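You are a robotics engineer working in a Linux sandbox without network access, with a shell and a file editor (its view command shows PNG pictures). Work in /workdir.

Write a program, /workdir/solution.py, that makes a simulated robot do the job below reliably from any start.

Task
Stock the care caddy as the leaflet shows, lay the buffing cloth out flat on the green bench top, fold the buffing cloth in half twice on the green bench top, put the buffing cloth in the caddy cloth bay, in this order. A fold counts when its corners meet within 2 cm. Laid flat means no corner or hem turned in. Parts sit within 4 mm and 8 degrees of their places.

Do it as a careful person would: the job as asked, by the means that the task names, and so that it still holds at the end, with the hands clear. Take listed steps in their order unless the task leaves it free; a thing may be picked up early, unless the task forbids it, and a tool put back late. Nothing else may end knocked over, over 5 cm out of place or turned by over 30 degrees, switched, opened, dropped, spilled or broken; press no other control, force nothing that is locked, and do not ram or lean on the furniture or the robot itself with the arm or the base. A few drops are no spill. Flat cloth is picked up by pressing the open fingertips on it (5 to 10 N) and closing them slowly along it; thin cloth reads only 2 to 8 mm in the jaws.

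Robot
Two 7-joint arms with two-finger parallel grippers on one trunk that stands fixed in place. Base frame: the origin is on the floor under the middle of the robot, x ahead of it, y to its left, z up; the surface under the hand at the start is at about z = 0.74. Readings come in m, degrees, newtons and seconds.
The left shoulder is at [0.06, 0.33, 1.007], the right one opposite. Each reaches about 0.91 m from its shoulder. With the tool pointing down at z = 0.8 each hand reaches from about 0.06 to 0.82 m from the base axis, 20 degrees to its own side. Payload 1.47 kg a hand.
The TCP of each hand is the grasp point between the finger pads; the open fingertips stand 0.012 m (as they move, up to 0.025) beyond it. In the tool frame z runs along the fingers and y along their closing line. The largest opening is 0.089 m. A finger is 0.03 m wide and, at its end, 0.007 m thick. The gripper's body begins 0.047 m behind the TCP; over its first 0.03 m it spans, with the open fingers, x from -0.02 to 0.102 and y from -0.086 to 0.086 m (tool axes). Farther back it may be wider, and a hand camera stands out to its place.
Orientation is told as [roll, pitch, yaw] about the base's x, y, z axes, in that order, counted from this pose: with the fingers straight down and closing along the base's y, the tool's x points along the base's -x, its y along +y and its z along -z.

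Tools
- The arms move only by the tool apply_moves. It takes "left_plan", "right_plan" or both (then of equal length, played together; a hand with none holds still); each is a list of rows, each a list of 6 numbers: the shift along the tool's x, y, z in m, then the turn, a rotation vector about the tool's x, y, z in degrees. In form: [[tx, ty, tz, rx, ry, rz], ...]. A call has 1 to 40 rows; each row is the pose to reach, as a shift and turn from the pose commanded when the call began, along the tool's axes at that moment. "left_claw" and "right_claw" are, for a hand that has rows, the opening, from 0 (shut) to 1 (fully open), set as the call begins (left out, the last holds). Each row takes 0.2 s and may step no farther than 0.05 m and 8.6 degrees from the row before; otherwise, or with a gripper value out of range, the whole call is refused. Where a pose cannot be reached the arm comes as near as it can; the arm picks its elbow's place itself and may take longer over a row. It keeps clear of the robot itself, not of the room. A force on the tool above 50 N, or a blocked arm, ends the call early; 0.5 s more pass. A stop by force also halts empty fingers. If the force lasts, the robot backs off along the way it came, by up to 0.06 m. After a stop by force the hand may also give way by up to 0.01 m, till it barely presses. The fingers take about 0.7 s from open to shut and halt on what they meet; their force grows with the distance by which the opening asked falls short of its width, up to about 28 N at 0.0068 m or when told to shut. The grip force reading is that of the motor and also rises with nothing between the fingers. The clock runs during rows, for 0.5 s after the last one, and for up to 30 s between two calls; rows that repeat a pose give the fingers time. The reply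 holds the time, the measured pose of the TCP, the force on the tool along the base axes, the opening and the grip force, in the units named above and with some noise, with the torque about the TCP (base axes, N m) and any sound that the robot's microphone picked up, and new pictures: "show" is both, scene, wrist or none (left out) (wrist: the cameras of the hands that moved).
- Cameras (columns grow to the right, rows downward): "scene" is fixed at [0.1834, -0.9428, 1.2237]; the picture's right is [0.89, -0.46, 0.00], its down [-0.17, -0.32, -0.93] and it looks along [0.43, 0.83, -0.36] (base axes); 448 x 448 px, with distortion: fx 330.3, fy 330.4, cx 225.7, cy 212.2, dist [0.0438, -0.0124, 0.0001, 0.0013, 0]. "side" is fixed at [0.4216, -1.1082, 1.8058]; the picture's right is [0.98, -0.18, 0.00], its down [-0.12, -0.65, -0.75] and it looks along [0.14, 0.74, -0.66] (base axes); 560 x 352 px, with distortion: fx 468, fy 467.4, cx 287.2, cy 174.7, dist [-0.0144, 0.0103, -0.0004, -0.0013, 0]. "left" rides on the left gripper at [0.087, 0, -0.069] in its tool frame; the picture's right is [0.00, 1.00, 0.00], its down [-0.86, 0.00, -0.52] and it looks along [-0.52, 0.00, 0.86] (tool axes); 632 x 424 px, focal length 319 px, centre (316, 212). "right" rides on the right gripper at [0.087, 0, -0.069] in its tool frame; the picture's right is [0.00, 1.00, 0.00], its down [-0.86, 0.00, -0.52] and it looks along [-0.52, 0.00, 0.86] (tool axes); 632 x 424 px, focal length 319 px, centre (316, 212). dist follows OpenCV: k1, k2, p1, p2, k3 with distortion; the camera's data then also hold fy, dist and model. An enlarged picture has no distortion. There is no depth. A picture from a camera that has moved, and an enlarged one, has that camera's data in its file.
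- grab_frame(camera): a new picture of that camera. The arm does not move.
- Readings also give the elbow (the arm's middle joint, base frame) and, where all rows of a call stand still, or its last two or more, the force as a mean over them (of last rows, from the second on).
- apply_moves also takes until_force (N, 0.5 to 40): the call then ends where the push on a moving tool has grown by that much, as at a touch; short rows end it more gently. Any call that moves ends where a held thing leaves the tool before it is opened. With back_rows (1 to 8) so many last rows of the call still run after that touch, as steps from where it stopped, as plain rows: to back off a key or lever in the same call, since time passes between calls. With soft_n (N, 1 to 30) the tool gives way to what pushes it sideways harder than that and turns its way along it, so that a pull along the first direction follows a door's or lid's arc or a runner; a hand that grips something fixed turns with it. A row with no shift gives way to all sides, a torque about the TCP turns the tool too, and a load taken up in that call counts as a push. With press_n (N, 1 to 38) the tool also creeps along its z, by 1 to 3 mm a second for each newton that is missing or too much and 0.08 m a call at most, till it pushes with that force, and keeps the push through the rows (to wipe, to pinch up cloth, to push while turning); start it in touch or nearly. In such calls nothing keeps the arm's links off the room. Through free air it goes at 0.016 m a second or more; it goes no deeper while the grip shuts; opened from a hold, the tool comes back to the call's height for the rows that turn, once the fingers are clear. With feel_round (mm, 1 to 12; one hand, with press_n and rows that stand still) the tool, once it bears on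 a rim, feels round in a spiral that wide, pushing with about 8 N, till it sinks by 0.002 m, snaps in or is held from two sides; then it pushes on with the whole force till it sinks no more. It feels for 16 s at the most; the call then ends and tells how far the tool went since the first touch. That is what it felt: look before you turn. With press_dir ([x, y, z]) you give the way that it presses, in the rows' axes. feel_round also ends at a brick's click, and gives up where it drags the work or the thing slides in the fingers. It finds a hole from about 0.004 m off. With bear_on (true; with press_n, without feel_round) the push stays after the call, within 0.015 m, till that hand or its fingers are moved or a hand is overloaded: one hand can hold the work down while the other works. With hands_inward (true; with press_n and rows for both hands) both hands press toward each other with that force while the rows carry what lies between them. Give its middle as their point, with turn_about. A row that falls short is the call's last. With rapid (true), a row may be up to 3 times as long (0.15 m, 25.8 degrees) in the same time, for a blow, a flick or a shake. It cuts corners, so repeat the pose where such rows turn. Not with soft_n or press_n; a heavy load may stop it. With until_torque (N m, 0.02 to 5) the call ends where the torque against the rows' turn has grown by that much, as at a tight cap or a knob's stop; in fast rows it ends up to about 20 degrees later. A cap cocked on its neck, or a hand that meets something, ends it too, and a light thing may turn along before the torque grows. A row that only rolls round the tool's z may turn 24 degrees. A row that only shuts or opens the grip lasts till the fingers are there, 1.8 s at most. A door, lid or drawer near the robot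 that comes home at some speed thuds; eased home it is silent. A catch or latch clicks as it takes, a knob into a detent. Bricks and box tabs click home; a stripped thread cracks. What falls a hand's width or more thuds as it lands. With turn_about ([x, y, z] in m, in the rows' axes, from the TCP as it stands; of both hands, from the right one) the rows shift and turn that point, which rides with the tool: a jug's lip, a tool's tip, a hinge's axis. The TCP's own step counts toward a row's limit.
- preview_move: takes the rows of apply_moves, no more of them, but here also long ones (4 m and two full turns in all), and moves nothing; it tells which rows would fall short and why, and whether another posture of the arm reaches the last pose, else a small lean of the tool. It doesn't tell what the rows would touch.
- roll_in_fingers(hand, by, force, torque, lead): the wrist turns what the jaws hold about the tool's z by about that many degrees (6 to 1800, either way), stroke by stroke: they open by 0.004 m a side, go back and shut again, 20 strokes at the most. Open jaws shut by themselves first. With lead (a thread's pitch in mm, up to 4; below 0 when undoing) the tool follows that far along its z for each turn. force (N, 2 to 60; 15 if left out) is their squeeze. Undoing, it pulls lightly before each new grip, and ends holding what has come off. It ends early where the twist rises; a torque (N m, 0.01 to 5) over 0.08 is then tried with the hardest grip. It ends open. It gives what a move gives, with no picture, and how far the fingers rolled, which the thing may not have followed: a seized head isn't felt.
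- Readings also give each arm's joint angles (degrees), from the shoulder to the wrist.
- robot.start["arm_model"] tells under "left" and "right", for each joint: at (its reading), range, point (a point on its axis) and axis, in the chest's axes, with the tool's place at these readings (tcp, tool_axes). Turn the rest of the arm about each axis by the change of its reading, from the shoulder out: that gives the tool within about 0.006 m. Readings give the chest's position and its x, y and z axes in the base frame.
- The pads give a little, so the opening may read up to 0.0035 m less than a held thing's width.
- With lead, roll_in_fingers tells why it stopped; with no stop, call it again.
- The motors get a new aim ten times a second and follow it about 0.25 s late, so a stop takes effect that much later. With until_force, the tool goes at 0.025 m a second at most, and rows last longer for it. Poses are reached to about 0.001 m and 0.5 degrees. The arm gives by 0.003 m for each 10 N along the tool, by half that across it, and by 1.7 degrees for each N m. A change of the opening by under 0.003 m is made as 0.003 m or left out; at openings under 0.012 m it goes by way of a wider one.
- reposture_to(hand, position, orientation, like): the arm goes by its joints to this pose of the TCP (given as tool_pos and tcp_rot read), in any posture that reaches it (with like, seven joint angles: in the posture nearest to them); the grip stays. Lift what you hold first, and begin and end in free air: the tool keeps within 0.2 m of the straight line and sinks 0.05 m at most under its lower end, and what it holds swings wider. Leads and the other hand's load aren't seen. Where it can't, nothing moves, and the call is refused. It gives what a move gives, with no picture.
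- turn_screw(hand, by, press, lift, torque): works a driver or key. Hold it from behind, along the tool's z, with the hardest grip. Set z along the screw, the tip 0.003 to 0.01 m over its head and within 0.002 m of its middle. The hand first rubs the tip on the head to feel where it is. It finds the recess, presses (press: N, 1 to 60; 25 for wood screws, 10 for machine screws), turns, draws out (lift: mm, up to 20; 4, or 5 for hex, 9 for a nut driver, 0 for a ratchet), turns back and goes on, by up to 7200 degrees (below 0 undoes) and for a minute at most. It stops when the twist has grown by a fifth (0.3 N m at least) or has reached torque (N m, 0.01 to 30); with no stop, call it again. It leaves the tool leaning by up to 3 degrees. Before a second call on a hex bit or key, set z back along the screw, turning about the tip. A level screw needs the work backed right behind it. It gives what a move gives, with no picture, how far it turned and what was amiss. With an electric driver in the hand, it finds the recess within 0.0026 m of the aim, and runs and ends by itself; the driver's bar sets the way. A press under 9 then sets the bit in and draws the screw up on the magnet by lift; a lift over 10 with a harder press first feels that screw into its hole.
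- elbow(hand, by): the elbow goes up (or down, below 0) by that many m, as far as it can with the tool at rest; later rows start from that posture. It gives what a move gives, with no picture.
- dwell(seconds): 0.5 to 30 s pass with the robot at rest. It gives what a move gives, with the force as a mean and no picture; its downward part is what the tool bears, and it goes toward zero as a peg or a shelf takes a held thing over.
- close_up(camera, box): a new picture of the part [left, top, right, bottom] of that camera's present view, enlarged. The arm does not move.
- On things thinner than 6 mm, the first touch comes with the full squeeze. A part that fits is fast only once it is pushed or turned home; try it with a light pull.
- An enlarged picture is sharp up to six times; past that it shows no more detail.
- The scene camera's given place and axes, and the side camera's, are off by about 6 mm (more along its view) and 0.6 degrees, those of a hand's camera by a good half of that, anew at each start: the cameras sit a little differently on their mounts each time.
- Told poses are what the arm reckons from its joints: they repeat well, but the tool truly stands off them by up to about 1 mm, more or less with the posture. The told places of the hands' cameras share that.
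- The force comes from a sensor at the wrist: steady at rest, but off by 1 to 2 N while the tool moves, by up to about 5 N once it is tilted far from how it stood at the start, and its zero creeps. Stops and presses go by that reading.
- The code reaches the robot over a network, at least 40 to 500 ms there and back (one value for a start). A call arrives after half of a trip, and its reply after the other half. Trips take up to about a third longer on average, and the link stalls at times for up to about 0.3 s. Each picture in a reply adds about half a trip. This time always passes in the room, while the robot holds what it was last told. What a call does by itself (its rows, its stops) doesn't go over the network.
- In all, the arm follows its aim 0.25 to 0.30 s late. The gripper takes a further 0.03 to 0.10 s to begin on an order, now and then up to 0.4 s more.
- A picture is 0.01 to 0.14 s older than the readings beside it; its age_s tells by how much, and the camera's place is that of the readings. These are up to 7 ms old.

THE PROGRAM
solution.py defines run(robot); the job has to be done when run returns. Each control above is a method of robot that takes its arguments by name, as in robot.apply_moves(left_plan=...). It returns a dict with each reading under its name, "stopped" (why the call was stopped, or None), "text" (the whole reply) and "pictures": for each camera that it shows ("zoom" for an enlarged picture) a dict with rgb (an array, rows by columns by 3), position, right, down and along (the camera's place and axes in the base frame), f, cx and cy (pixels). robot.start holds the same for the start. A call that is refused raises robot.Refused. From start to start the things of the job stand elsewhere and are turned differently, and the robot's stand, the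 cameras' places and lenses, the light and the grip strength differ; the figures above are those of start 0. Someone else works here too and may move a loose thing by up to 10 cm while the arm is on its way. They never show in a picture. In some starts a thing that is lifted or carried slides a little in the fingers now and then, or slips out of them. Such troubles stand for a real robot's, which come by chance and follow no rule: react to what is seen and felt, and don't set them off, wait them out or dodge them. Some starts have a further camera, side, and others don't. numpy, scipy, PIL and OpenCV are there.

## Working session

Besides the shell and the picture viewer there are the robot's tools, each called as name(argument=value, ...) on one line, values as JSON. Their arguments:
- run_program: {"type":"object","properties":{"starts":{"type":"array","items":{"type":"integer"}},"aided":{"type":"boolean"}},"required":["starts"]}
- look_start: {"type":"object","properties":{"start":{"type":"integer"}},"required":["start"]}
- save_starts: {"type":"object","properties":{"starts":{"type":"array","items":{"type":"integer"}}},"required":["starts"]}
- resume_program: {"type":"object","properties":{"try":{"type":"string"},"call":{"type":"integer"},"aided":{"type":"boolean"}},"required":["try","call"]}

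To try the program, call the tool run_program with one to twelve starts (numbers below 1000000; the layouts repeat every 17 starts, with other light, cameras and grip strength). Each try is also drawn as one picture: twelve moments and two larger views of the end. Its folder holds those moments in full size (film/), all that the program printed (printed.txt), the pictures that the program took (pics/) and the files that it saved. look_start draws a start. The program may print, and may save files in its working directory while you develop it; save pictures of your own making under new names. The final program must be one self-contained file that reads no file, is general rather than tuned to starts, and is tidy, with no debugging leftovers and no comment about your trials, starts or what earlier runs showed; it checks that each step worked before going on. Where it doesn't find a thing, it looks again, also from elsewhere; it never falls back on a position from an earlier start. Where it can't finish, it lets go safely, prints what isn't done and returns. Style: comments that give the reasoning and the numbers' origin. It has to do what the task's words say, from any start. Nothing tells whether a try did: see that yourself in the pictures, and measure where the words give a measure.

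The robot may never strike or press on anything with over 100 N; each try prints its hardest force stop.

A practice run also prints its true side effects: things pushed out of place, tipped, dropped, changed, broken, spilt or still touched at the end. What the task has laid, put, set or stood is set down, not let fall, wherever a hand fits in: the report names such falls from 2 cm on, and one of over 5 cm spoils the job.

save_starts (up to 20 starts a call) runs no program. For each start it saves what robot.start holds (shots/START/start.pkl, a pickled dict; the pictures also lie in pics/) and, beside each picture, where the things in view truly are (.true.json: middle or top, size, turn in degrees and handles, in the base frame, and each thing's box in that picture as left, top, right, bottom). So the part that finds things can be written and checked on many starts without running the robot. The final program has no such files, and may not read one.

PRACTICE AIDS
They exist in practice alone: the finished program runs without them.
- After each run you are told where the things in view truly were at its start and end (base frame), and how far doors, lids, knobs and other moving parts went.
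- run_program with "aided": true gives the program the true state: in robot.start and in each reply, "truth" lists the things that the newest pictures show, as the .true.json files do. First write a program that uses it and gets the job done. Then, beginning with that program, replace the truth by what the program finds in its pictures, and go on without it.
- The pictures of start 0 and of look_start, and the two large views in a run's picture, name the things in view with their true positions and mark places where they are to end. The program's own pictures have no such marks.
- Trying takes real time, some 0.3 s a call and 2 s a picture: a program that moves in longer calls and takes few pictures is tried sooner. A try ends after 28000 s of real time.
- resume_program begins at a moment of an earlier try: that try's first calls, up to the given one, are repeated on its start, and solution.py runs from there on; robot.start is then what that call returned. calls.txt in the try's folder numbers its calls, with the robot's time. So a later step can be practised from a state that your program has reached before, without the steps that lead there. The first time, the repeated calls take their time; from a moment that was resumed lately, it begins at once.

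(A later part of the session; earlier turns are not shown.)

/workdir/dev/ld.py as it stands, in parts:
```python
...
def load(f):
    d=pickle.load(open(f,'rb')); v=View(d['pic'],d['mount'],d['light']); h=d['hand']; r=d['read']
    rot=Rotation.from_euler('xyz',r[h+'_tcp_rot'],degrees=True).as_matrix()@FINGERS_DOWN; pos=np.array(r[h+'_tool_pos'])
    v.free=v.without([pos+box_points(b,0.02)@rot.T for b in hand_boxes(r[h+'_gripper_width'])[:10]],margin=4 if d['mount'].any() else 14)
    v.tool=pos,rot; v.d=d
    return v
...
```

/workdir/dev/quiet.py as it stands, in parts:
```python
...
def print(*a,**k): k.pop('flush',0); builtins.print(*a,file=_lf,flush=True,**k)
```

```bash
cd /workdir && cat dev/d_bench.py dev/e_stock.py
```

```text
# ---------------------------------------------------------------------------
# What is known of the room, and getting about in it
# ---------------------------------------------------------------------------
HOVER = 0.90        # TCP height at which the fingertips clear the tallest bottle by 0.02 m


class Bench:
    """Looks round, keeps track of the things, and takes the hands from place to place."""

    def __init__(self, robot):
        self.rig = Rig(robot)
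        self.steps = leaflet_steps()
        self.parts = sum(self.steps, [])
        self.caddy = self.leaflet = self.front = self.heap = None
        self.views = [hand_view(self.rig, hand, robot.start) for hand in HANDS]
        self.map_room()

    # -- the room ---------------------------------------------------------------
    def map_room(self):
        """The bench's edges, the leaflet and the caddy, from the pictures so far."""
        front, left = green_edges(self.views)
        self.front = self.front if front is None else front
        if left is not None:
            self.rig.wall_y = left - 0.012      # the edge is good to that much
        self.leaflet = Leaflet.find(self.views)
        self.rig.obstacles = [] if self.leaflet is None else Leaflet.blocks(self.leaflet)
        self.caddy = self.caddy or Caddy.find(self.views)

    def look_round(self):
        """Get the arms ready, find the caddy and measure the cameras' mounts on it."""
        rig = self.rig
        # The hands start with joint 7 near its end, where the elbows would swing out.
        rig.play({"left": [(rig.pose("left")[0], attitude(150))],
                  "right": [(rig.pose("right")[0], attitude(-120))]})
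        for hand in HANDS:
            rig.settle_elbow(hand)
        if rig.wall_y is None:
            self.views.append(self.look_from("left", [(rig.pose("left")[0], attitude(90))]))
            self.map_room()
        self.park("left")
        for spot in ((0.55, -0.15), (0.55, 0.1), (0.5, -0.4)):
            if self.caddy is None:
                self.views.append(self.overview("right", spot, 0.42))
                self.map_room()
        if self.caddy is None:
            raise Failed("the caddy is not to be seen")
        self.calibrate()
        self.views.append(self.overview("right", self.caddy.point((-0.10, 0.06), BENCH), 0.42))
        self.map_room()
        for part in self.parts:
            best = 0.0
            for view in self.views[::-1]:
                pose, value = part.find(view, self.mask(view, part), self.floor()) if best < 0.6 else (None, 0)
                if pose is not None and value > best:
                    part.pose, best = pose, value

    def calibrate(self):
        """Pockets leave 1 mm of play and the camera's place is told to 3.5 mm only.
        Seen from three sides, the caddy's edges give both its pose and that error."""
        centre = self.caddy.point((0, -0.08), HOVER + 0.01)
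        azimuth = bearing(centre - self.rig.chain["right"].shoulder)
        views = [self.look_from("right", [self.leant("right", centre - back * heading(yaw), attitude(yaw))
                                          for back in (0.0, 0.03, -0.03, 0.06)])
                 for yaw in azimuth + np.array([290, 180, 70])]
        self.caddy = Caddy.find(views, self.caddy.pose[:2])
        if self.caddy is None:
            raise Failed("the caddy is not to be seen")
        self.caddy.fit(views)
        self.rig.mount["right"] = self.caddy.fit(views, mount=np.zeros(6))
        self.views[HANDS.index("right")].seat(self.rig.mount["right"])
        self.views += views

    # -- getting about ----------------------------------------------------------
    def leant(self, hand, pos, rot):
        """The pose, with the fingers leant outward (or, close by, inward) as
        far as the arm's reach needs; or None."""
        outward = at(pos - self.rig.chain[hand].shoulder, 0)
        for lean in np.radians([0, 10, 20, 30]) * np.sign(np.linalg.norm(outward) - 0.45):
            pose = pos, turn(np.cross(unit(outward), UP), lean) @ rot
            if self.rig.fits(hand, [pose]):
                return pose
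        return None

    def travel(self, hand, pose, **options):
        """Go to a pose above the things on the bench; if the straight way is
        barred, by way of a point nearer the shoulder."""
        rig = self.rig
        pos, rot = rig.pose(hand)
        if pos[2] < HOVER - 0.01:
            rig.go(hand, *(self.leant(hand, at(pos, HOVER), rot) or (at(pos, HOVER), rot)))
        rig.settle_elbow(hand, 25)
        if rig.way(hand, [pose]) is None:
            shoulder = rig.chain[hand].shoulder
            for end in (rig.pose(hand), pose):
                via = at(shoulder + 0.42 * unit(at(end[0] - shoulder, 0)), max(end[0][2], 0.98))
                via[1] = min(via[1], (rig.wall_y or 1) - 0.2)
                rig.go(hand, via, attitude(bearing(-end[1][:, 0])), **options)
                rig.settle_elbow(hand)
        reply = rig.go(hand, *pose, **options)
        if reply["stopped"] or np.linalg.norm(rig.pose(hand)[0] - pose[0]) > 0.01:
            raise Failed(f"the {hand} hand did not get to {np.round(pose[0], 3)}")

    def park(self, hand):
        """Out of the other hand's way and sight, near its own shoulder."""
        y = min(0.42, (self.rig.wall_y or 0.45) - 0.13) if hand == "left" else -0.36
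        self.travel(hand, (np.array([0.36, y, 1.0]), attitude(180)))

    def look_from(self, hand, poses):
        """A picture from the first of these poses that the arm can take."""
        for pose in poses:
            if pose is not None and self.rig.fits(hand, [pose]):
                self.travel(hand, pose, hold=1)
                return hand_view(self.rig, hand)
        raise Failed(f"the {hand} hand cannot get its camera there")

    def overview(self, hand, spot, height, yaws=(180, 150, 210, 120, 240), lean=18):
        """A picture from `height` above the bench, nearly straight down on the spot."""
        poses = []
        for back in (0.0, 0.05, 0.1, 0.15):
            for yaw in yaws:
                rot = attitude(yaw, lean, yaw + 180)
                eye = at(spot, BENCH + height) - (back, 0, 0)
                poses.append((eye - rot @ CAMERA_AT, rot))
        return self.look_from(hand, poses)

    # -- the things -------------------------------------------------------------
    def floor(self, near=None, radius=0.0):
        """Points 4 mm apart where a loose part can be: on the bench, on the caddy or in its bay."""
        points = level_grid(*REACHED, 0.004, BENCH).reshape(-1, 3)
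        if near is not None:
            points = points[np.linalg.norm(points[:, :2] - near[:2], axis=1) < radius]
        # The bench goes on 0.02 m in front of its green top.
        keep = ((points[:, 0] > (self.front or 0) - 0.015) & (points[:, 1] < (self.rig.wall_y or 1))
                & (np.abs(points[:, 1] - self.caddy.pose[1] - 0.1) < 0.5))
        for block in self.rig.obstacles:
            keep &= block.distance(points) > 0.006
        points[:, 2] = self.caddy.height(points)
        return points[keep]

    def mask(self, view, but=None):
        """The picture without the leaflet, and without the parts that stand in front of `but`."""
        def away(part):
            return np.inf if part is None or part.pose is None else np.linalg.norm((part.pose[0] - view.pos)[:2])

        bodies = [block.points() for block in self.rig.obstacles]
        if but is not None and but.shape.main == "grey" and self.front is not None:
            # The room's floor, seen past the bench's front, is grey too.
            bodies.append(level_grid((self.front - 0.62, -1), (self.front, 1), 0.04, BENCH).reshape(-1, 3))
        for part in self.parts:
            if away(part) < away(but):
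                bodies += part.shape.bodies(*part.pose)
        return view.without(bodies, margin=2)

    def note_parts(self, view, parts, fallen=False):
        """Update these parts' poses from a picture; gives those that it shows."""
        shown = []
        for part in parts:
            mask, found = self.mask(view, part), (None, 0)
            if part.pose is not None:
                middle = part.block().centre
                found = part.find(view, mask, self.floor(middle, 0.012), not part.upright())
            if found[0] is None:
                found = max((part.find(view, mask, self.floor(), f) for f in {False, fallen}), key=lambda r: r[1])
            if found[0] is not None:
                part.pose, part.sure = found
                shown.append(part)
        return shown

    def hunt(self, part, last=None):
        """Look for a part, standing or fallen, from one place after another."""
        last = last if part.pose is None else part.pose[0]
        part.pose = None
        spots = [self.caddy.point(xy, BENCH) for xy in ((-0.15, -0.08), (-0.1, 0.25), (0.05, -0.15))]
        for yaws in ((180, 150, 210), (100, 120, 80), (270, 250, 290)):
            for spot in ([] if last is None else [last + 0.09 * heading(yaws[0] + 180)]) + spots:
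                try:
                    view = self.overview("right", spot, 0.34, yaws, lean=8)
                except Failed:
                    continue
                self.note_parts(view, [p for p in self.parts if p is not part and not p.seated])
                if self.note_parts(view, [part], fallen=True):
                    return
        raise Failed(f"the {part.name} is not to be seen")

    def clearance(self, points, poses, but=None):
        """The least distance of these points, taken to each of the poses, from the
        other things. The caddy and the bench count 0.01 m more: nothing there tips over."""
        points = np.vstack([pos + points @ rot.T for pos, rot in poses])
        blocks = self.rig.obstacles + [p.block() for p in self.parts if p is not but and p.pose is not None]
        firm = min(self.caddy.distance(points).min(), points[:, 2].min() - BENCH)
        return min([block.distance(points).min() for block in blocks] + [firm + 0.01 * (firm > 0.001)])

    def free_spots(self, part):
        """A few places on the green top, near the part, that are well clear of everything else."""
        points = level_grid((self.front + 0.05, self.caddy.pose[1] - 0.2),
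                            (self.caddy.pose[0] + 0.05, self.caddy.pose[1] + 0.35), 0.02, BENCH).reshape(-1, 3)
        blocks = self.rig.obstacles + [p.block() for p in self.parts if p is not part and p.pose is not None]
        room = np.min([block.distance(points) for block in blocks + [self.caddy]], 0)
        merit = np.minimum(room, 0.07) - 0.1 * np.linalg.norm(points - part.pose[0], axis=1)
        spots = []
        for point in points[np.argsort(-merit)]:
            if len(spots) < 4 and all(np.linalg.norm(point - spot) > 0.05 for spot in spots):
                spots.append(point)
        return spots

    def recheck_caddy(self, view):
        """Fit the caddy's pose afresh to a close picture. False, with the caddy
        found anew, if it is not where it was."""
        filled, mask = [p.key for p in self.parts if p.seated], self.mask(view)
        fresh = Caddy(self.caddy.pose)
        fresh.fit([view], [mask], filled)
        if fresh.misfit > 0.6:
            fresh = Caddy.find([view], self.caddy.pose[:2]) or fresh
            fresh.fit([view], [mask], filled)
        moved = np.linalg.norm((fresh.pose - self.caddy.pose) * (1, 1, 0.1))
        self.misfit = fresh.misfit
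        if fresh.misfit < 0.6:
            self.caddy = fresh
            for part in self.parts:
                part.pose = part.seat(fresh) if part.seated else part.pose
        return moved < 0.004 or fresh.misfit > 0.6

    def shows_seated(self, view, part):
        """Whether the part's edges above the rim are where they are when it stands in its pocket."""
        seat, mask = part.seat(self.caddy), self.mask(view, part)
        pose, agreed = part.refine(view, mask, seat, 0.004, part.depth + 0.001)
        likeness = part.shape.likeness(view, pose[0][None], pose[1], mask, part.depth + 0.001)[0]
        print('     seat',part.key,(pose[0]-seat[0])*1e3,round(agreed,2),round(likeness,2))
        return agreed > 0.4 and likeness > 0.2 and np.linalg.norm(pose[0] - seat[0]) < 0.0025


# ---------------------------------------------------------------------------
# Stocking the caddy. The right hand does it all: only it reaches the pockets.
# ---------------------------------------------------------------------------
class Grasp:
    """A way to hold a part: the hand turned by `yaw` about the part's axis and
    tipped by `pitch` about its closing line, which leaves the pads flat on it.
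    `pos` and `rot` are the hand's pose in the part's frame."""

    PLAY = 0.011        # the jaws come down this much wider than the part

    def __init__(self, part, yaw, pitch):
        shape = part.shape
        self.part, self.yaw, self.pitch = part, yaw, pitch
        self.width = 2 * (shape.radius + np.abs(heading(yaw + 90)[:2]) @ shape.core)
        self.rot = attitude(yaw, pitch, yaw + 180)
        tip = tip_length(self.width)
        if part.upright():
            # The middle of what the pads touch lies on the part's axis, and no
            # corner of a fingertip (0.016 m from its middle) comes lower than `hold`.
            behind = min(0.02, (shape.height - part.hold) / 2)
            height = part.hold + behind * -self.rot[2, 2] + 0.016 * abs(self.rot[2, 0])
            self.pos = height * UP - (tip - behind) * self.rot[:, 2]
        else:
            # On a part that lies, the lower corner of the fingertips stops 2 mm
            # over what it lies on (a part's own x then points down).
            rise = 0.002 + 0.016 * abs(self.rot[0, 0]) - shape.radius - shape.core[0]
            self.pos = np.array([-max(rise, -0.012), 0, 0.5 * shape.height]) - tip * self.rot[:, 2]
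        self.origin = None      # at the moment it was taken: a picture, the hand's pose and the part's

    def hand_at(self, foot, axes):
        return foot + axes @ self.pos, axes @ self.rot

    def part_at(self, pos, rot):
        axes = rot @ self.rot.T
        return pos - axes @ self.pos, axes

    def correct(self, hand, part):
        """Take these poses of the hand and of the part for the grasp."""
        self.pos, self.rot = (hand[0] - part[0]) @ part[1], part[1].T @ hand[1]

    def points(self):
        """The part's surface in the tool's frame."""
        mesh = self.part.shape.mesh[:, ::4]
        mesh = np.concatenate([mesh] + [mesh[:-1] + s * np.diff(mesh, axis=0) for s in (0.25, 0.5, 0.75)])
        return (mesh.reshape(-1, 3) - self.pos) @ self.rot


class Stocker:
    ENOUGH = 0.012      # more clearance than this is no better

    def __init__(self, bench):
        self.bench, self.rig = bench, bench.rig

    def stock(self):
        """Fill the pockets in the leaflet's order. A part that slips, or that
        someone moves, is looked for and taken afresh."""
        for part in self.bench.parts:
            for _ in range(10):
                if not part.seated:
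                    self.stow(part)
            if not part.seated:
                raise Failed(f"the {part.name} is not in its pocket")

    def stow(self, part):
        """One try at a part."""
        if part.pose is None:
            self.bench.hunt(part)
        grasp = self.plan(part)
        if not self.pick(grasp):
            return
        if not (self.insert(grasp) if part.upright() else self.stand_up(grasp)):
            self.put_back(grasp)
            self.bench.hunt(part, self.rig.pose("right")[0])
        # A part may also have dropped into its pocket.
        if part.upright() and np.linalg.norm((part.pose[0] - part.seat(self.bench.caddy)[0])[:2]) < 0.03:
            self.check_seat(part)

    # -- choosing how to hold and turn --------------------------------------------
    def choose(self, part, options, opening):
        """Of (key, hand pose) options, the key of the one that is clearest of
        the neighbours and, that given, the least turn away; None if none fits."""
        points, now, rated = hand_points(opening), self.rig.pose("right")[1], []
        for key, pose in options:
            room = min(self.bench.clearance(points, [pose], part), self.ENOUGH)
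            rated.append((room - 0.0006 * np.linalg.norm(rotvec(now.T @ pose[1])), room, key, pose))
        for _, room, key, (pos, rot) in sorted(rated, key=lambda r: -r[0]):
            if room > 0.0015 and self.rig.fits("right", [(pos, rot), (pos + 0.04 * UP, rot)]):
                return key
        return None

    def goal(self, grasp):
        """Where the part is to go, as a pose: into its pocket, turned in any way
        that fits; a fallen part is first stood on a free spot of the bench."""
        part, caddy = grasp.part, self.bench.caddy
        if part.upright():
            foot, axes = part.seat(caddy)
            poses = [(foot, axes @ turn(UP, a)) for a in np.radians(np.arange(0, 360, 10 if part.round else 180))]
        else:
            spots = self.bench.free_spots(part)
            poses = [(foot, turn(UP, a)) for foot in spots for a in np.radians(np.arange(0, 360, 20))]
        return self.choose(part, [(pose, grasp.hand_at(*pose)) for pose in poses], grasp.width + 0.007)

    def plan(self, part):
        """A grasp that fits both where the part is and where it is to go."""
        if part.upright():
            yaws = range(0, 360, 10 if part.round else 90)
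            choices = [[(yaw, pitch) for yaw in yaws for pitch in {size, -size}] for size in (0, 12, 24, 36)]
        else:
            # Half of the quarter turn is taken before it, half after.
            choices = [[(0, size), (180, -size)] for size in (55, 65, 45, 75, 90)]
        for choice in choices:
            grasps = [Grasp(part, *angles) for angles in choice]
            for width in sorted({round(g.width, 4) for g in grasps}):
                options = [(g, g.hand_at(*part.pose)) for g in grasps if round(g.width, 4) == width]
                for _ in range(2):
                    grasp = self.choose(part, options, width + Grasp.PLAY)
                    if grasp is not None and self.goal(grasp) is not None:
                        return grasp
                    options = [option for option in options if option[0] is not grasp]
        raise Failed(f"the hand cannot get at the {part.name}")

    # -- picking ----------------------------------------------------------------
    def over(self, pose, height=HOVER):
        pose = at(pose[0], max(height, pose[0][2] + 0.03)), pose[1]
        return self.bench.leant("right", *pose) or pose

    def pick(self, grasp):
        """Take the part. False if it is not where it was, or the way is not clear any more."""
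        bench, rig, part = self.bench, self.rig, grasp.part
        opening, before = grasp.width + Grasp.PLAY, part.pose
        bench.travel("right", self.over(grasp.hand_at(*before)), grip=opening, hold=1)
        if part not in bench.note_parts(hand_view(rig, "right"), [p for p in bench.parts if not p.seated]):
            bench.hunt(part)
            return False
        if part.pose[1][:, 0] @ before[1][:, 0] < -0.7:      # the eraser looks alike from both ends
            part.pose = part.pose[0], turn(UP, np.pi) @ part.pose[1]
        pos, rot = grasp.hand_at(*part.pose)
        if (np.linalg.norm(part.pose[0] - before[0]) > 0.012 or np.abs(part.pose[1] - before[1]).max() > 0.3
                or bench.clearance(hand_points(opening), [(pos, rot)], part) < 0.0012):
            return False
        # Quickly to just over the part, then slowly enough to stop at a touch.
        top = max(body[:, 2].max() for body in part.shape.bodies(*part.pose))
        above = at(pos, top + tip_length(opening) + 0.012), rot
        rig.play({"right": [self.over((pos, rot), rig.pose("right")[0][2]), above]})
        stopped = rig.go("right", pos, rot, step=0.01, until_force=5)["stopped"]
        view = hand_view(rig, "right")
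        pose, agreed = part.refine(view, view.free, part.pose, 0.005)
        self.debug0(locals())
        if not stopped and agreed > 0.3 and np.linalg.norm(pose[0] - part.pose[0]) < 0.003:
            rig.grip("right", 0.0)
            if abs(rig.opening("right") - grasp.width + 0.0015) < 0.004:
                self.note_grasp(grasp, (pose[0] + part.pose[0]) / 2)
                return True
            rig.grip("right", opening)
        rig.go("right", *above)
        return False

    def note_grasp(self, grasp, foot):
        """Record how the part sits in the jaws, which have drawn it to their middle."""
        part, (pos, rot) = grasp.part, self.rig.pose("right")
        closing, axes = at(rot[:, 1], 0), part.pose[1]
        if not (part.round and part.upright()):
            axes = turn(UP, np.radians(bearing(closing) - bearing(axes @ grasp.rot[:, 1]))) @ axes
        foot = foot + closing * ((pos - foot) @ closing)
        # The pocket will be judged by the camera, so the middle is taken as that sees it.
        view = hand_view(self.rig, "right")
        shift = part.shape.fit(view, lambda v: (foot + v[0] * closing, axes), [0.0], view.free, prior=300)[0]
        part.pose = foot + np.clip(shift[0], -0.001, 0.001) * closing, axes
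        grasp.correct((pos, rot), part.pose)
        grasp.origin = view, (pos, rot), part.pose
        self.dy = shift[0]

    def holds(self, grasp, view):
        """Whether the part is still held well enough; the grasp is brought up to date.
        The camera rides with the hand, so unless the part has slid or turned between
        the pads, its edges and print are on the same pixels as when it was taken."""
        rig, shape = self.rig, grasp.part.shape
        if abs(rig.opening("right") - grasp.width + 0.0015) > 0.004:
            return False
        first, (pos, rot), (foot, axes) = grasp.origin
        pivot = pos + (tip_length(grasp.width) - 0.012) * rot[:, 2]
        points, normals = foot + shape.surface[0] @ axes.T, shape.surface[1] @ axes.T
        points = points[(((first.pos - points) * normals).sum(1) > 0)
                        & (first.sample(first.free, first.project(points)) > 0.99)]
        before, after = first.sample(first.edges(), first.project(points)), view.edges()
        before = unit(before - before.mean())

        def moved(values):
            tipped = turn(rot[:, 1], values[1])
            return tipped, pivot - tipped @ (pivot + values[0] * axes[:, 2])

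        def score(rows):
            pixels = first.project(np.array([points @ r.T + p for r, p in map(moved, rows)], np.float32))
            seen = view.sample(after, pixels)
            seen -= seen.mean(1, keepdims=True)
            return seen @ before / np.maximum(np.linalg.norm(seen, axis=1), 1e-6)

        trials = level_grid((-0.003, -0.2), (0.016, 0.2), (0.001, 0.02), 0).reshape(-1, 3)[:, :2]
        values, match = climb(score, trials[np.argmax(score(trials))], (0.0005, 0.01))
        still = score(np.zeros((1, 2)))[0]
        self.debug(locals())
        if match < still + 0.1:
            values = np.zeros(2)
        if match < 0.4 or values[0] > 0.014 or abs(values[1]) > 0.19:
            return False
        tipped, shift = moved(values)
        grasp.correct((pos, rot), (tipped @ foot + shift, tipped @ axes))
        return True

    # -- carrying and putting down ------------------------------------------------
    def carry(self, grasp, goal):
        """Take the part to that pose, as low as the other things allow: it falls less if it slips."""
        bench, rig = self.bench, self.rig
        start, end = rig.pose("right"), grasp.hand_at(*goal)
        points = np.vstack([hand_points(grasp.width, 0.016), grasp.points()])
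        needed = min(0.8 * bench.clearance(points, [end], grasp.part), self.ENOUGH)
        for raised in np.arange(0.006, 0.15, 0.012):
            path = [bench.leant("right", at(start[0], max(start[0][2], end[0][2] + raised)), start[1]),
                    bench.leant("right", end[0] + raised * UP, end[1]), end]
            spin = None if None in path else rig.way("right", path[1:], path[0], lenient=True)
            print("     carry",round(raised,3),[p is None for p in path],spin) if spin is None else 0
            if spin is not None:
                rows = rig.rows({"right": path[0]}, {"right": path[1:2]}, 0.008, 4.0, {"right": spin})["right"]
                if bench.clearance(points, rows, grasp.part) >= min(needed, 0.8 * bench.clearance(points, path[:1], grasp.part)):
                    return not (rig.go("right", *path[0], step=0.02)["stopped"]
                                or rig.play({"right": path[1:]}, step=0.03, hold=1)["stopped"])
        return False

    def insert(self, grasp):
        """Carry the part to its pocket and lower it in. False if it is still in the hand, or lost."""
        bench, rig, part = self.bench, self.rig, grasp.part
        goal = self.goal(grasp)
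        if goal is None or not self.carry(grasp, (at(goal[0], Caddy.TOP + 0.016), goal[1])):
            print('     no carry',goal is None)
            return False
        # Pocket and part are seen by one camera from the same distance, so its errors and the arm's drop out.
        view = hand_view(rig, "right")
        if not self.holds(grasp, view):
            return False
        part.pose = grasp.part_at(*rig.pose("right"))
        if not bench.recheck_caddy(view):
            return False
        seat, axes = part.seat(bench.caddy)[0], goal[1]
        if not part.round:
            axes = bench.caddy.axes() @ turn(UP, np.pi * (axes[:, 0] @ bench.caddy.axes()[:, 0] < 0))
        # The hand wanders by about 0.5 mm, so a part that catches on the rim gets a second
        # try at the same place, and then at places round it, as far apart as the pocket's play.
        misses = [np.zeros(3)] * 2 + [0.0015 * heading(a) for a in (0, 180, 60, 240, 120, 300)]
        for miss in misses + [0.003 * heading(a) for a in range(0, 360, 45)]:
            above, down = (grasp.hand_at(at(seat + miss, z), axes) for z in (Caddy.TOP + 0.003, seat[2] - 0.003))
            rig.play({"right": [(at(rig.pose("right")[0], max(above[0][2], rig.pose("right")[0][2])), above[1]),
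                                above]}, step=0.02)
            rig.go("right", *down, step=0.005, until_force=5)
            self.debug2(locals())
            if rig.opening("right") < grasp.width - 0.006:
                return False
            # On the rim the rounded foot sinks by 4 mm at most.
            if grasp.part_at(*rig.pose("right"))[0][2] < Caddy.TOP - 0.008:
                self.release(grasp, grasp.width + 0.007)
                part.pose = seat, axes
                return True
        return False

    def stand_up(self, grasp):
        """Turn a fallen part upright in the air and stand it on the bench."""
        rig, part = self.rig, grasp.part
        goal = self.goal(grasp)
        if goal is None:
            return False
        end = grasp.hand_at(*goal)
        high = HOVER + 0.06
        path = [(at(rig.pose("right")[0], high), rig.pose("right")[1]), (at(end[0], high), end[1]),
                (end[0] + 0.02 * UP, end[1])]
        if rig.way("right", path[1:], path[0]) is None:
            return False
        if rig.go("right", *path[0], step=0.025)["stopped"] or rig.play({"right": path[1:]}, step=0.025)["stopped"]:
            return False
        rig.go("right", end[0] - 0.005 * UP, end[1], step=0.005, until_force=4)
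        self.release(grasp, grasp.width + 0.014)
        part.pose = goal
        return True

    def release(self, grasp, opening):
        """Open, and draw the hand straight up off the part."""
        self.rig.grip("right", opening)
        pos, rot = self.rig.pose("right")
        self.rig.play({"right": [(pos + 0.04 * UP, rot), self.over((pos, rot), HOVER + 0.015)]}, hold=1)

    def put_back(self, grasp):
        """Set whatever is still in the jaws down where the part came from. It
        may hang far lower than it was taken, so the hand feels its way down."""
        rig = self.rig
        if rig.opening("right") > 0.005:
            (pos, rot), origin = rig.pose("right"), grasp.origin[1]
            if np.linalg.norm((pos - origin[0])[:2]) > 0.005:
                high = HOVER + 0.07
                rig.go("right", *self.over((pos, rot), high), step=0.025)
                rig.play({"right": [self.over(origin, high), (origin[0] + 0.06 * UP, origin[1])]}, step=0.025)
            rig.go("right", *origin, step=0.01, until_force=4)
        self.release(grasp, grasp.width + Grasp.PLAY)
        grasp.part.pose = None

    def check_seat(self, part):
        """Look whether the part stands in its pocket; if not, find where it is."""
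        bench, rig = self.bench, self.rig
        for yaw in (None, 200, 100, 290):
            part.pose, part.seated = part.seat(bench.caddy), True
            if yaw is not None:
                bench.travel("right", self.over((part.pose[0], attitude(yaw)), HOVER + 0.015), hold=1)
            view = hand_view(rig, "right")
            bench.recheck_caddy(view)
            if bench.shows_seated(view, part):
                return
        part.seated = False
        bench.hunt(part)
```

```bash
cd /workdir && cat dev/dbg.py dev/quiet.py dev/r1.py dev/x0.py dev/x1.py dev/ld.py dev/show.py dev/t_o.py; ls runs
```

```text
# ======================= DEBUG =======================
import time,pickle,traceback
np.set_printoptions(precision=1,suppress=True,linewidth=170)
_Rig=Rig
class Rig(_Rig):
    def __init__(s,robot):
        super().__init__(robot); s.truth={}; s.t0=time.time(); s.n=0; s.note(robot.start); s.tag=''; s.log=[]
    def note(s,r):
        for t in r.get('truth') or []: s.truth[t['name']]=t
    def call(s,name,**a):
        r=super().call(name,**a); s.note(r); s.n+=1
        for l in r['text'].split('\n'):
            if not l.startswith(('left_','right_','clock','chest','stops so far','taken','left joints allow','right joints allow')) and 'times; it has' not in l and 'as much as was asked' not in l and l.strip(): s.log.append(f'{s.n} {l}'); QUIET and any(q in l for q in QUIET) or print('   !',s.n,l[:160])
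        return r
    def say(s,tag,h):
        r=s.now
        print(f"#{s.n} {tag} t={r['clock']} rt={time.time()-s.t0:.0f} {h[0]} p={r[h+'_tool_pos']} F={r[h+'_wrist_force']} w={r[h+'_gripper_width']} g={r[h+'_finger_force']} sw={np.degrees(Chain.swivel(s.chain[h].forward(s.joints(h))[2])):.0f}",flush=True)
    def cloth(s):
        t=s.truth['buffing cloth']; print('  cloth',t['own_corners'],t['lies_open'],t['top_z']); return np.array(t['own_corners'])
    def play(s,paths,**k):
        try: return super().play(paths,**k)
        except Failed:
            for h in paths:
                q=s.joints(h)
                for p,r in s.rows({h:s.pose(h)},{h:paths[h]},0.04,10.)[h]:
                    q2=s.chain[h].solve(q,p,r)
                    if q2 is None or s.slack(h,q2)<0 or s.room(h,q2)<0.008:
                        print('   WHY',h,(p*1000).round(),np.degrees(q).round(),None if q2 is None else (round(s.slack(h,q2),2),round(s.room(h,q2),3))); break
                    q=q2
            raise
QUIET=[]
_hand_view=hand_view
def hand_view(rig,hand,reply=None):
    reply=reply or rig.call('grab_frame',camera=hand)
    v=_hand_view(rig,hand,reply); v.n=rig.n
    import sys
    pickle.dump(dict(pic=reply['pictures'][hand],hand=hand,mount=rig.mount[hand],light=rig.light[hand],read={k:x for k,x in rig.now.items() if k not in('pictures','text')},truth=dict(rig.truth),who=sys._getframe(1).f_code.co_name),open(f'p{rig.n:03d}{hand[0]}.pkl','wb'))
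    return v
# all prints go to a file, not to the reply
import builtins
_lf=open('log.txt','w')
def print(*a,**k): k.pop('flush',0); builtins.print(*a,file=_lf,flush=True,**k)
def _tr(s,g):
    t=s.rig.truth.get(g.part.name)
    if not t: return ''
    f,a=g.part_at(*s.rig.pose('right')); return (np.array(t['centre'])-f-a[:,2]*g.part.shape.height/2)@s.rig.pose('right')[1]*1e3,t['tilt']
def _d0(s,L):
    g=L['grasp']; print(f"#{s.rig.n} {g.part.key} up={g.part.upright()} yaw{g.yaw} p{g.pitch} sure={g.part.sure:.2f} low",(L['pose'][0]-g.part.pose[0])@L['rot']*1e3,round(L['agreed'],2),L['stopped'] or '')
def _d(s,L):
    g=L['grasp']; print(f"     held w={s.rig.opening('right')} dy={s.dy*1e3:.1f}",L['values']*[1e3,57.3],'match %.2f still %.2f'%(L['match'],L['still']),'true',*_tr(s,g))
def _d2(s,L):
    g=L['grasp']; f=g.part_at(*s.rig.pose('right'))[0]; print('     in:',L['miss'][:2]*1e3,(f-L['seat'])*1e3,'misfit',round(s.bench.misfit,2),'t',s.rig.now['clock'])
Stocker.debug=_d; Stocker.debug2=_d2; Stocker.debug0=_d0
def run(robot):
    b=Bench(robot)
    try:
        b.look_round(); print('cad',b.caddy.pose*[1e3,1e3,57.3],round(b.caddy.misfit,2),[p.key for p in b.parts if p.pose is None])
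        Stocker(b).stock()
    except Exception: print(traceback.format_exc()[-600:])
    print('rt',round(time.time()-b.rig.t0),b.rig.now['clock'],[p.key for p in b.parts if not p.seated])
# experiment helpers
np.set_printoptions(precision=3,suppress=True,linewidth=170)
def pic(g,cam,name,box=None):
    r=g.call('close_up',camera=cam,box=box) if box else g.call('grab_frame',camera=cam)
    p=r['pictures']['zoom' if box else cam]; g.k=getattr(g,'k',0)+1
    pickle.dump(dict(pic=p,truth=dict(g.truth)),open(f'x{g.k:02d}_{name}.pkl','wb')); return p
def side(g,name,c=(0.45,0.15,0.85),r=70):
    if not hasattr(g,'sidev'): g.sidev=View(g.call('grab_frame',camera='side')['pictures']['side'])
    u=g.sidev.project(np.array(c)); pic(g,'side',name,[int(u[0]-r*1.5),int(max(u[1]-r,0)),int(u[0]+r*1.5),int(max(u[1]-r,0)+2*r)]); print(name,end=''); return g.cloth()
def pinch(g,h,xy,R,w=0.03,f=6,z=0.1):
    tip=tip_length(w); o=-R[:,2]*tip+UP*0.015*abs(R[2,0])
    g.go(h,at(xy,BENCH+z)+o,R,grip=w)
    g.go(h,at(xy,BENCH+0.012)+o,R)
    g.go(h,at(xy,BENCH-0.006)+o,R,until_force=3,step=0.004); g.say('touch',h)
    g.grip(h,w,rows=4,press_n=f); g.say('press',h)
    g.grip(h,0,rows=5,press_n=f); g.say('shut',h)
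def tp(xy,z,R):  # pose with the fingertips there
    return at(xy,z)-R[:,2]*0.0245,R
def top(g,name,xy,hgt=0.38):
    for yaw in (200,230,170):
      for back in (0,0.05,0.1,0.15,0.2):
        d=unit(at(xy,0)-[0.06,-0.33,0]); R=attitude(yaw+20,20+back*120,yaw-160); eye=at(xy,BENCH+hgt)-back*d; P=(eye-R@CAMERA_AT,R)
        if g.fits('right',[P]):
            g.go('right',at(g.pose('right')[0],max(0.93,g.pose('right')[0][2]))); g.go('right',*P,hold=1,grip=0.089); v=View(pic(g,'right',name)); u=v.project(at(xy,BENCH))
            pic(g,'right',name+'z',[int(u[0]-180),int(max(u[1]-120,0)),int(u[0]+180),int(max(u[1]-120,0)+240)]); print(name,end=''); return g.cloth()
def run(robot):
    g=Rig(robot); g.wall_y=0.47; F,LE=0.278,-0.036
    g.SWIVEL['left']=np.radians(-52); g.settle_elbow('left')
    g.go('right',[0.38,-0.2,1.0],attitude(200)); g.settle_elbow('right')
    c=top(g,'heap',(0.5,0.2))
    g.go('right',[0.38,-0.2,1.0],attitude(200))
    R=attitude(180)
    pinch(g,'left',(0.53,0.2),R,0.04)
    g.go('left',*tp((0.53,0.2),1.08,R)); side(g,'hang')
    g.go('left',*tp((F+0.06,LE+0.08),1.08,R)); 
    low=0.74+0.26
    g.play({'left':[tp((F+0.06,LE+0.08),low+0.02,R),tp((F+0.22,LE+0.24),0.80,R),tp((F+0.27,LE+0.29),0.75,R)]},step=0.03); side(g,'laid')
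    g.grip('left',0.04); g.go('left',[0.45,0.34,1.0])
    top(g,'fan',(F+0.15,LE+0.17))
import sys,pickle,glob,json,time
exec(''.join(open(f'/workdir/dev/{n}.py').read() for n in ('a_motion','b_view','c_find')))
np.set_printoptions(precision=2,suppress=True,linewidth=170)
class FakeRobot: pass
def shot(s):
    d=pickle.load(open(f'/workdir/shots/{s}/start.pkl','rb')); T={}
    for f in glob.glob(f'/workdir/shots/{s}/pics/*.true.json'):
        for t in json.load(open(f))['things']: T[t['name']]=t
    r=FakeRobot(); r.start=d; g=Rig(r)
    return g,[hand_view(g,h,d) for h in HANDS],T
def load(f):
    d=pickle.load(open(f,'rb')); v=View(d['pic'],d['mount'],d['light']); h=d['hand']; r=d['read']
    rot=Rotation.from_euler('xyz',r[h+'_tcp_rot'],degrees=True).as_matrix()@FINGERS_DOWN; pos=np.array(r[h+'_tool_pos'])
    v.free=v.without([pos+box_points(b,0.02)@rot.T for b in hand_boxes(r[h+'_gripper_width'])[:10]],margin=4 if d['mount'].any() else 14)
    v.tool=pos,rot; v.d=d
    return v
def montage(ims,cols,name='v/a.png',size=(500,336)):
    ims=[cv2.resize(i,size,interpolation=cv2.INTER_AREA) for i in ims]
    while len(ims)%cols: ims.append(ims[0]*0)
    cv2.imwrite(name,np.vstack([np.hstack(ims[k:k+cols]) for k in range(0,len(ims),cols)]))
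exec(open('/workdir/dev/f_cloth.py').read())
def draw_outline(v,o,truth=None,size=500,span=0.42,c=None,marks=()):
    c=o.middle if c is None else c; k=size/span
    G=np.stack(np.meshgrid(c[0]+(size/2-np.arange(size))/k,c[1]+(size/2-np.arange(size))/k,indexing='ij'),-1); G=np.dstack([G,np.full((size,size),c[2])])
    im=np.ascontiguousarray(v.sample(v.rgb,v.project(G))[:,:,::-1]); P=lambda p:(int(round(size/2-(p[1]-c[1])*k)),int(round(size/2-(p[0]-c[0])*k)))
    if o is not None:
        for p in o.points[::4]: cv2.circle(im,P(p),0,(255,255,255),-1)
        for t in o.tips():
            cv2.line(im,P(t.point),P(t.point-0.012*t.inward),(0,0,255),1); cv2.putText(im,'%.2f'%t.merit if t.merit>0.02 else '',P(t.point-0.022*t.inward+(0,0.012,0)),0,0.42,(0,255,255),1)
    for i,p in enumerate(truth if truth is not None else []):
        q=v.onto(v.project(np.array(p)),c[2]); cv2.circle(im,P(q),5,(255,0,0),1); cv2.putText(im,str(i),(P(q)[0]+5,P(q)[1]+14),0,0.45,(255,0,0),1)
    for p in marks: cv2.drawMarker(im,P(p),(255,0,255),cv2.MARKER_CROSS,10,2)
    return im
import sys,cv2,pickle,numpy as np,glob,os
run=sorted(glob.glob(f'runs/{sys.argv[1]}*'))[-1]; names=sys.argv[2:]
cols=3
if names and names[0].isdigit() and len(names[0])==1: cols=int(names[0]); names=names[1:]
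fs=[]
for n in names or ['*']: fs+=sorted(glob.glob(f'{run}/{n}.pkl'))
ims=[]
for f in fs:
    d=pickle.load(open(f,'rb'))
    if not isinstance(d,dict) or 'pic' not in d: continue
    im=d['pic']['rgb'][:,:,::-1]; k=min(500/im.shape[1],336/im.shape[0]); im=cv2.resize(im,None,fx=k,fy=k,interpolation=cv2.INTER_AREA)
    c=np.zeros((336,500,3),np.uint8); c[:im.shape[0],:im.shape[1]]=im[:336,:500]
    cv2.putText(c,os.path.basename(f)[:-4],(5,18),0,0.6,(0,0,255),2); ims.append(c)
while len(ims)%cols: ims.append(ims[0]*0)
cv2.imwrite('v/a.png',np.vstack([np.hstack(ims[k:k+cols]) for k in range(0,len(ims),cols)]))
exec(open('/workdir/dev/ld.py').read())
out=[]
for n in ('006_start14/a0','006_start14/a0z','008_start14/a7','008_start14/a7z','018_start0/x01_heap','018_start0/x02_heapz'):
    d=pickle.load(open(f'runs/{n}.pkl','rb')); v=View(d['pic']); m=v.free.copy()
    if n[-1]!='z': m[:,430:]=0; m[300:]=0
    o=Outline(v,Outline.paint(v,m),BENCH+0.002); print(n,o.area,o.whole,[(round(t.angle),*np.round(np.array(t.info)*[1e3,1e3,1],2).tolist()) for t in o.tips()])
    out.append(draw_outline(v,o,d.get('truth',{}).get('buffing cloth',{}).get('own_corners'),span=0.3))
montage(out,3,size=(500,500))
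002_start2
003_start2
004_start0
005_start12
006_start14
007_start14
008_start14
009_start0
010_start0
011_start0
011_start14
012_start0
012_start14
012_start4
012_start8
013_start0
013_start4
014_start0
014_start1
014_start2
014_start3
014_start5
014_start6
014_start7
014_start8
015_start0
016_start0
016_start1
016_start10
016_start11
016_start13
016_start3
016_start5
016_start9
017_start0
018_start0
```

View /workdir/start0/pics/000_side.png

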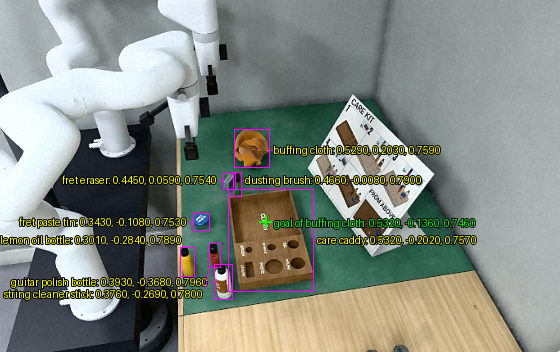

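```bash
cd /workdir && ls runs/006_start14 runs/007_start14 runs/008_start14 runs/017_start0 runs/018_start0 | head -120; cat runs/018_start0/log.txt runs/017_start0/log.txt | head -60; python3 dev/show.py 018 3 'x*'; cat shots/0/pics/000_side.true.json | python3 -c "
import json,sys
d=json.load(sys.stdin)
for t in d['things']:
    if 'cloth' in t['name'] or 'caddy' in t['name']: print(t)
print({k:v for k,v in d.items() if k!='things'})"
```

```text
runs/006_start14:
a0.pkl
a0z.pkl
a1.pkl
a2.pkl
calls.txt
film
film.png
pics
printed.txt
solution.py

runs/007_start14:
a3.pkl
a4.pkl
a5.pkl
calls.txt
film
film.png
pics
printed.txt
solution.py

runs/008_start14:
a3.pkl
a5.pkl
a6.pkl
a7.pkl
a7z.pkl
calls.txt
film
film.png
pics
printed.txt
solution.py

runs/017_start0:
calls.txt
film
film.png
log.txt
pics
printed.txt
solution.py
x01_heap.pkl
x02_heapz.pkl

runs/018_start0:
calls.txt
film
film.png
log.txt
pics
printed.txt
solution.py
x01_heap.pkl
x02_heapz.pkl
x03_hang.pkl
x04_laid.pkl
x05_fan.pkl
x06_fanz.pkl
heap  cloth [[0.486, 0.209, 0.741], [0.553, 0.142, 0.741], [0.571, 0.149, 0.801], [0.549, 0.329, 0.742]] 0.25 0.801
#11 touch t=231.3 rt=19 l p=[0.5312, 0.1998, 0.7734] F=[0.0, 0.2, 2.1] w=0.04 g=0.0 sw=-48
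#12 press t=233.1 rt=23 l p=[0.5315, 0.2001, 0.7722] F=[-0.5, -0.1, 5.1] w=0.0405 g=0.7 sw=-48
#13 shut t=235.9 rt=34 l p=[0.5321, 0.199, 0.7742] F=[0.1, -0.5, 6.1] w=0.0071 g=17.2 sw=-48
hang  cloth [[0.518, 0.222, 0.992], [0.527, 0.157, 0.958], [0.542, 0.161, 1.06], [0.523, 0.253, 0.909]] 0.14 1.097
laid  cloth [[0.543, 0.227, 0.741], [0.527, 0.144, 0.747], [0.555, 0.214, 0.759], [0.464, 0.205, 0.746]] 0.19 0.791
fan  cloth [[0.546, 0.225, 0.741], [0.536, 0.144, 0.741], [0.575, 0.207, 0.753], [0.467, 0.207, 0.748]] 0.24 0.788
heap  cloth [[0.486, 0.209, 0.741], [0.553, 0.142, 0.741], [0.571, 0.149, 0.801], [0.549, 0.329, 0.742]] 0.25 0.801
   WHY left [506. 221. 883.] [-63. -10.  73. 131.  13.  52.   2.] (np.float64(0.77), np.float64(0.001))
{'name': 'buffing cloth', 'centre': [0.529, 0.203, 0.759], 'corners': [[0.504, 0.115, 0.767], [0.559, 0.11, 0.771], [0.586, 0.296, 0.751], [0.521, 0.337, 0.741]], 'top_z': 0.801, 'own_corners': [[0.486, 0.209, 0.741], [0.553, 0.142, 0.741], [0.571, 0.149, 0.801], [0.549, 0.329, 0.742]], 'lies_open': 0.25, 'box': [234, 129, 269, 167]}
{'name': 'caddy cloth bay', 'top': [0.532, -0.136, 0.746], 'size': [0.188, 0.188], 'yaw': 90.0}
{'name': 'care caddy', 'centre': [0.532, -0.202, 0.757], 'size': [0.332, 0.2, 0.034], 'yaw': -90.0, 'tilt': 0, 'foot_top_z': [0.74, 0.774], 'box': [228, 189, 313, 291]}
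{'time_s': 0.0}
```

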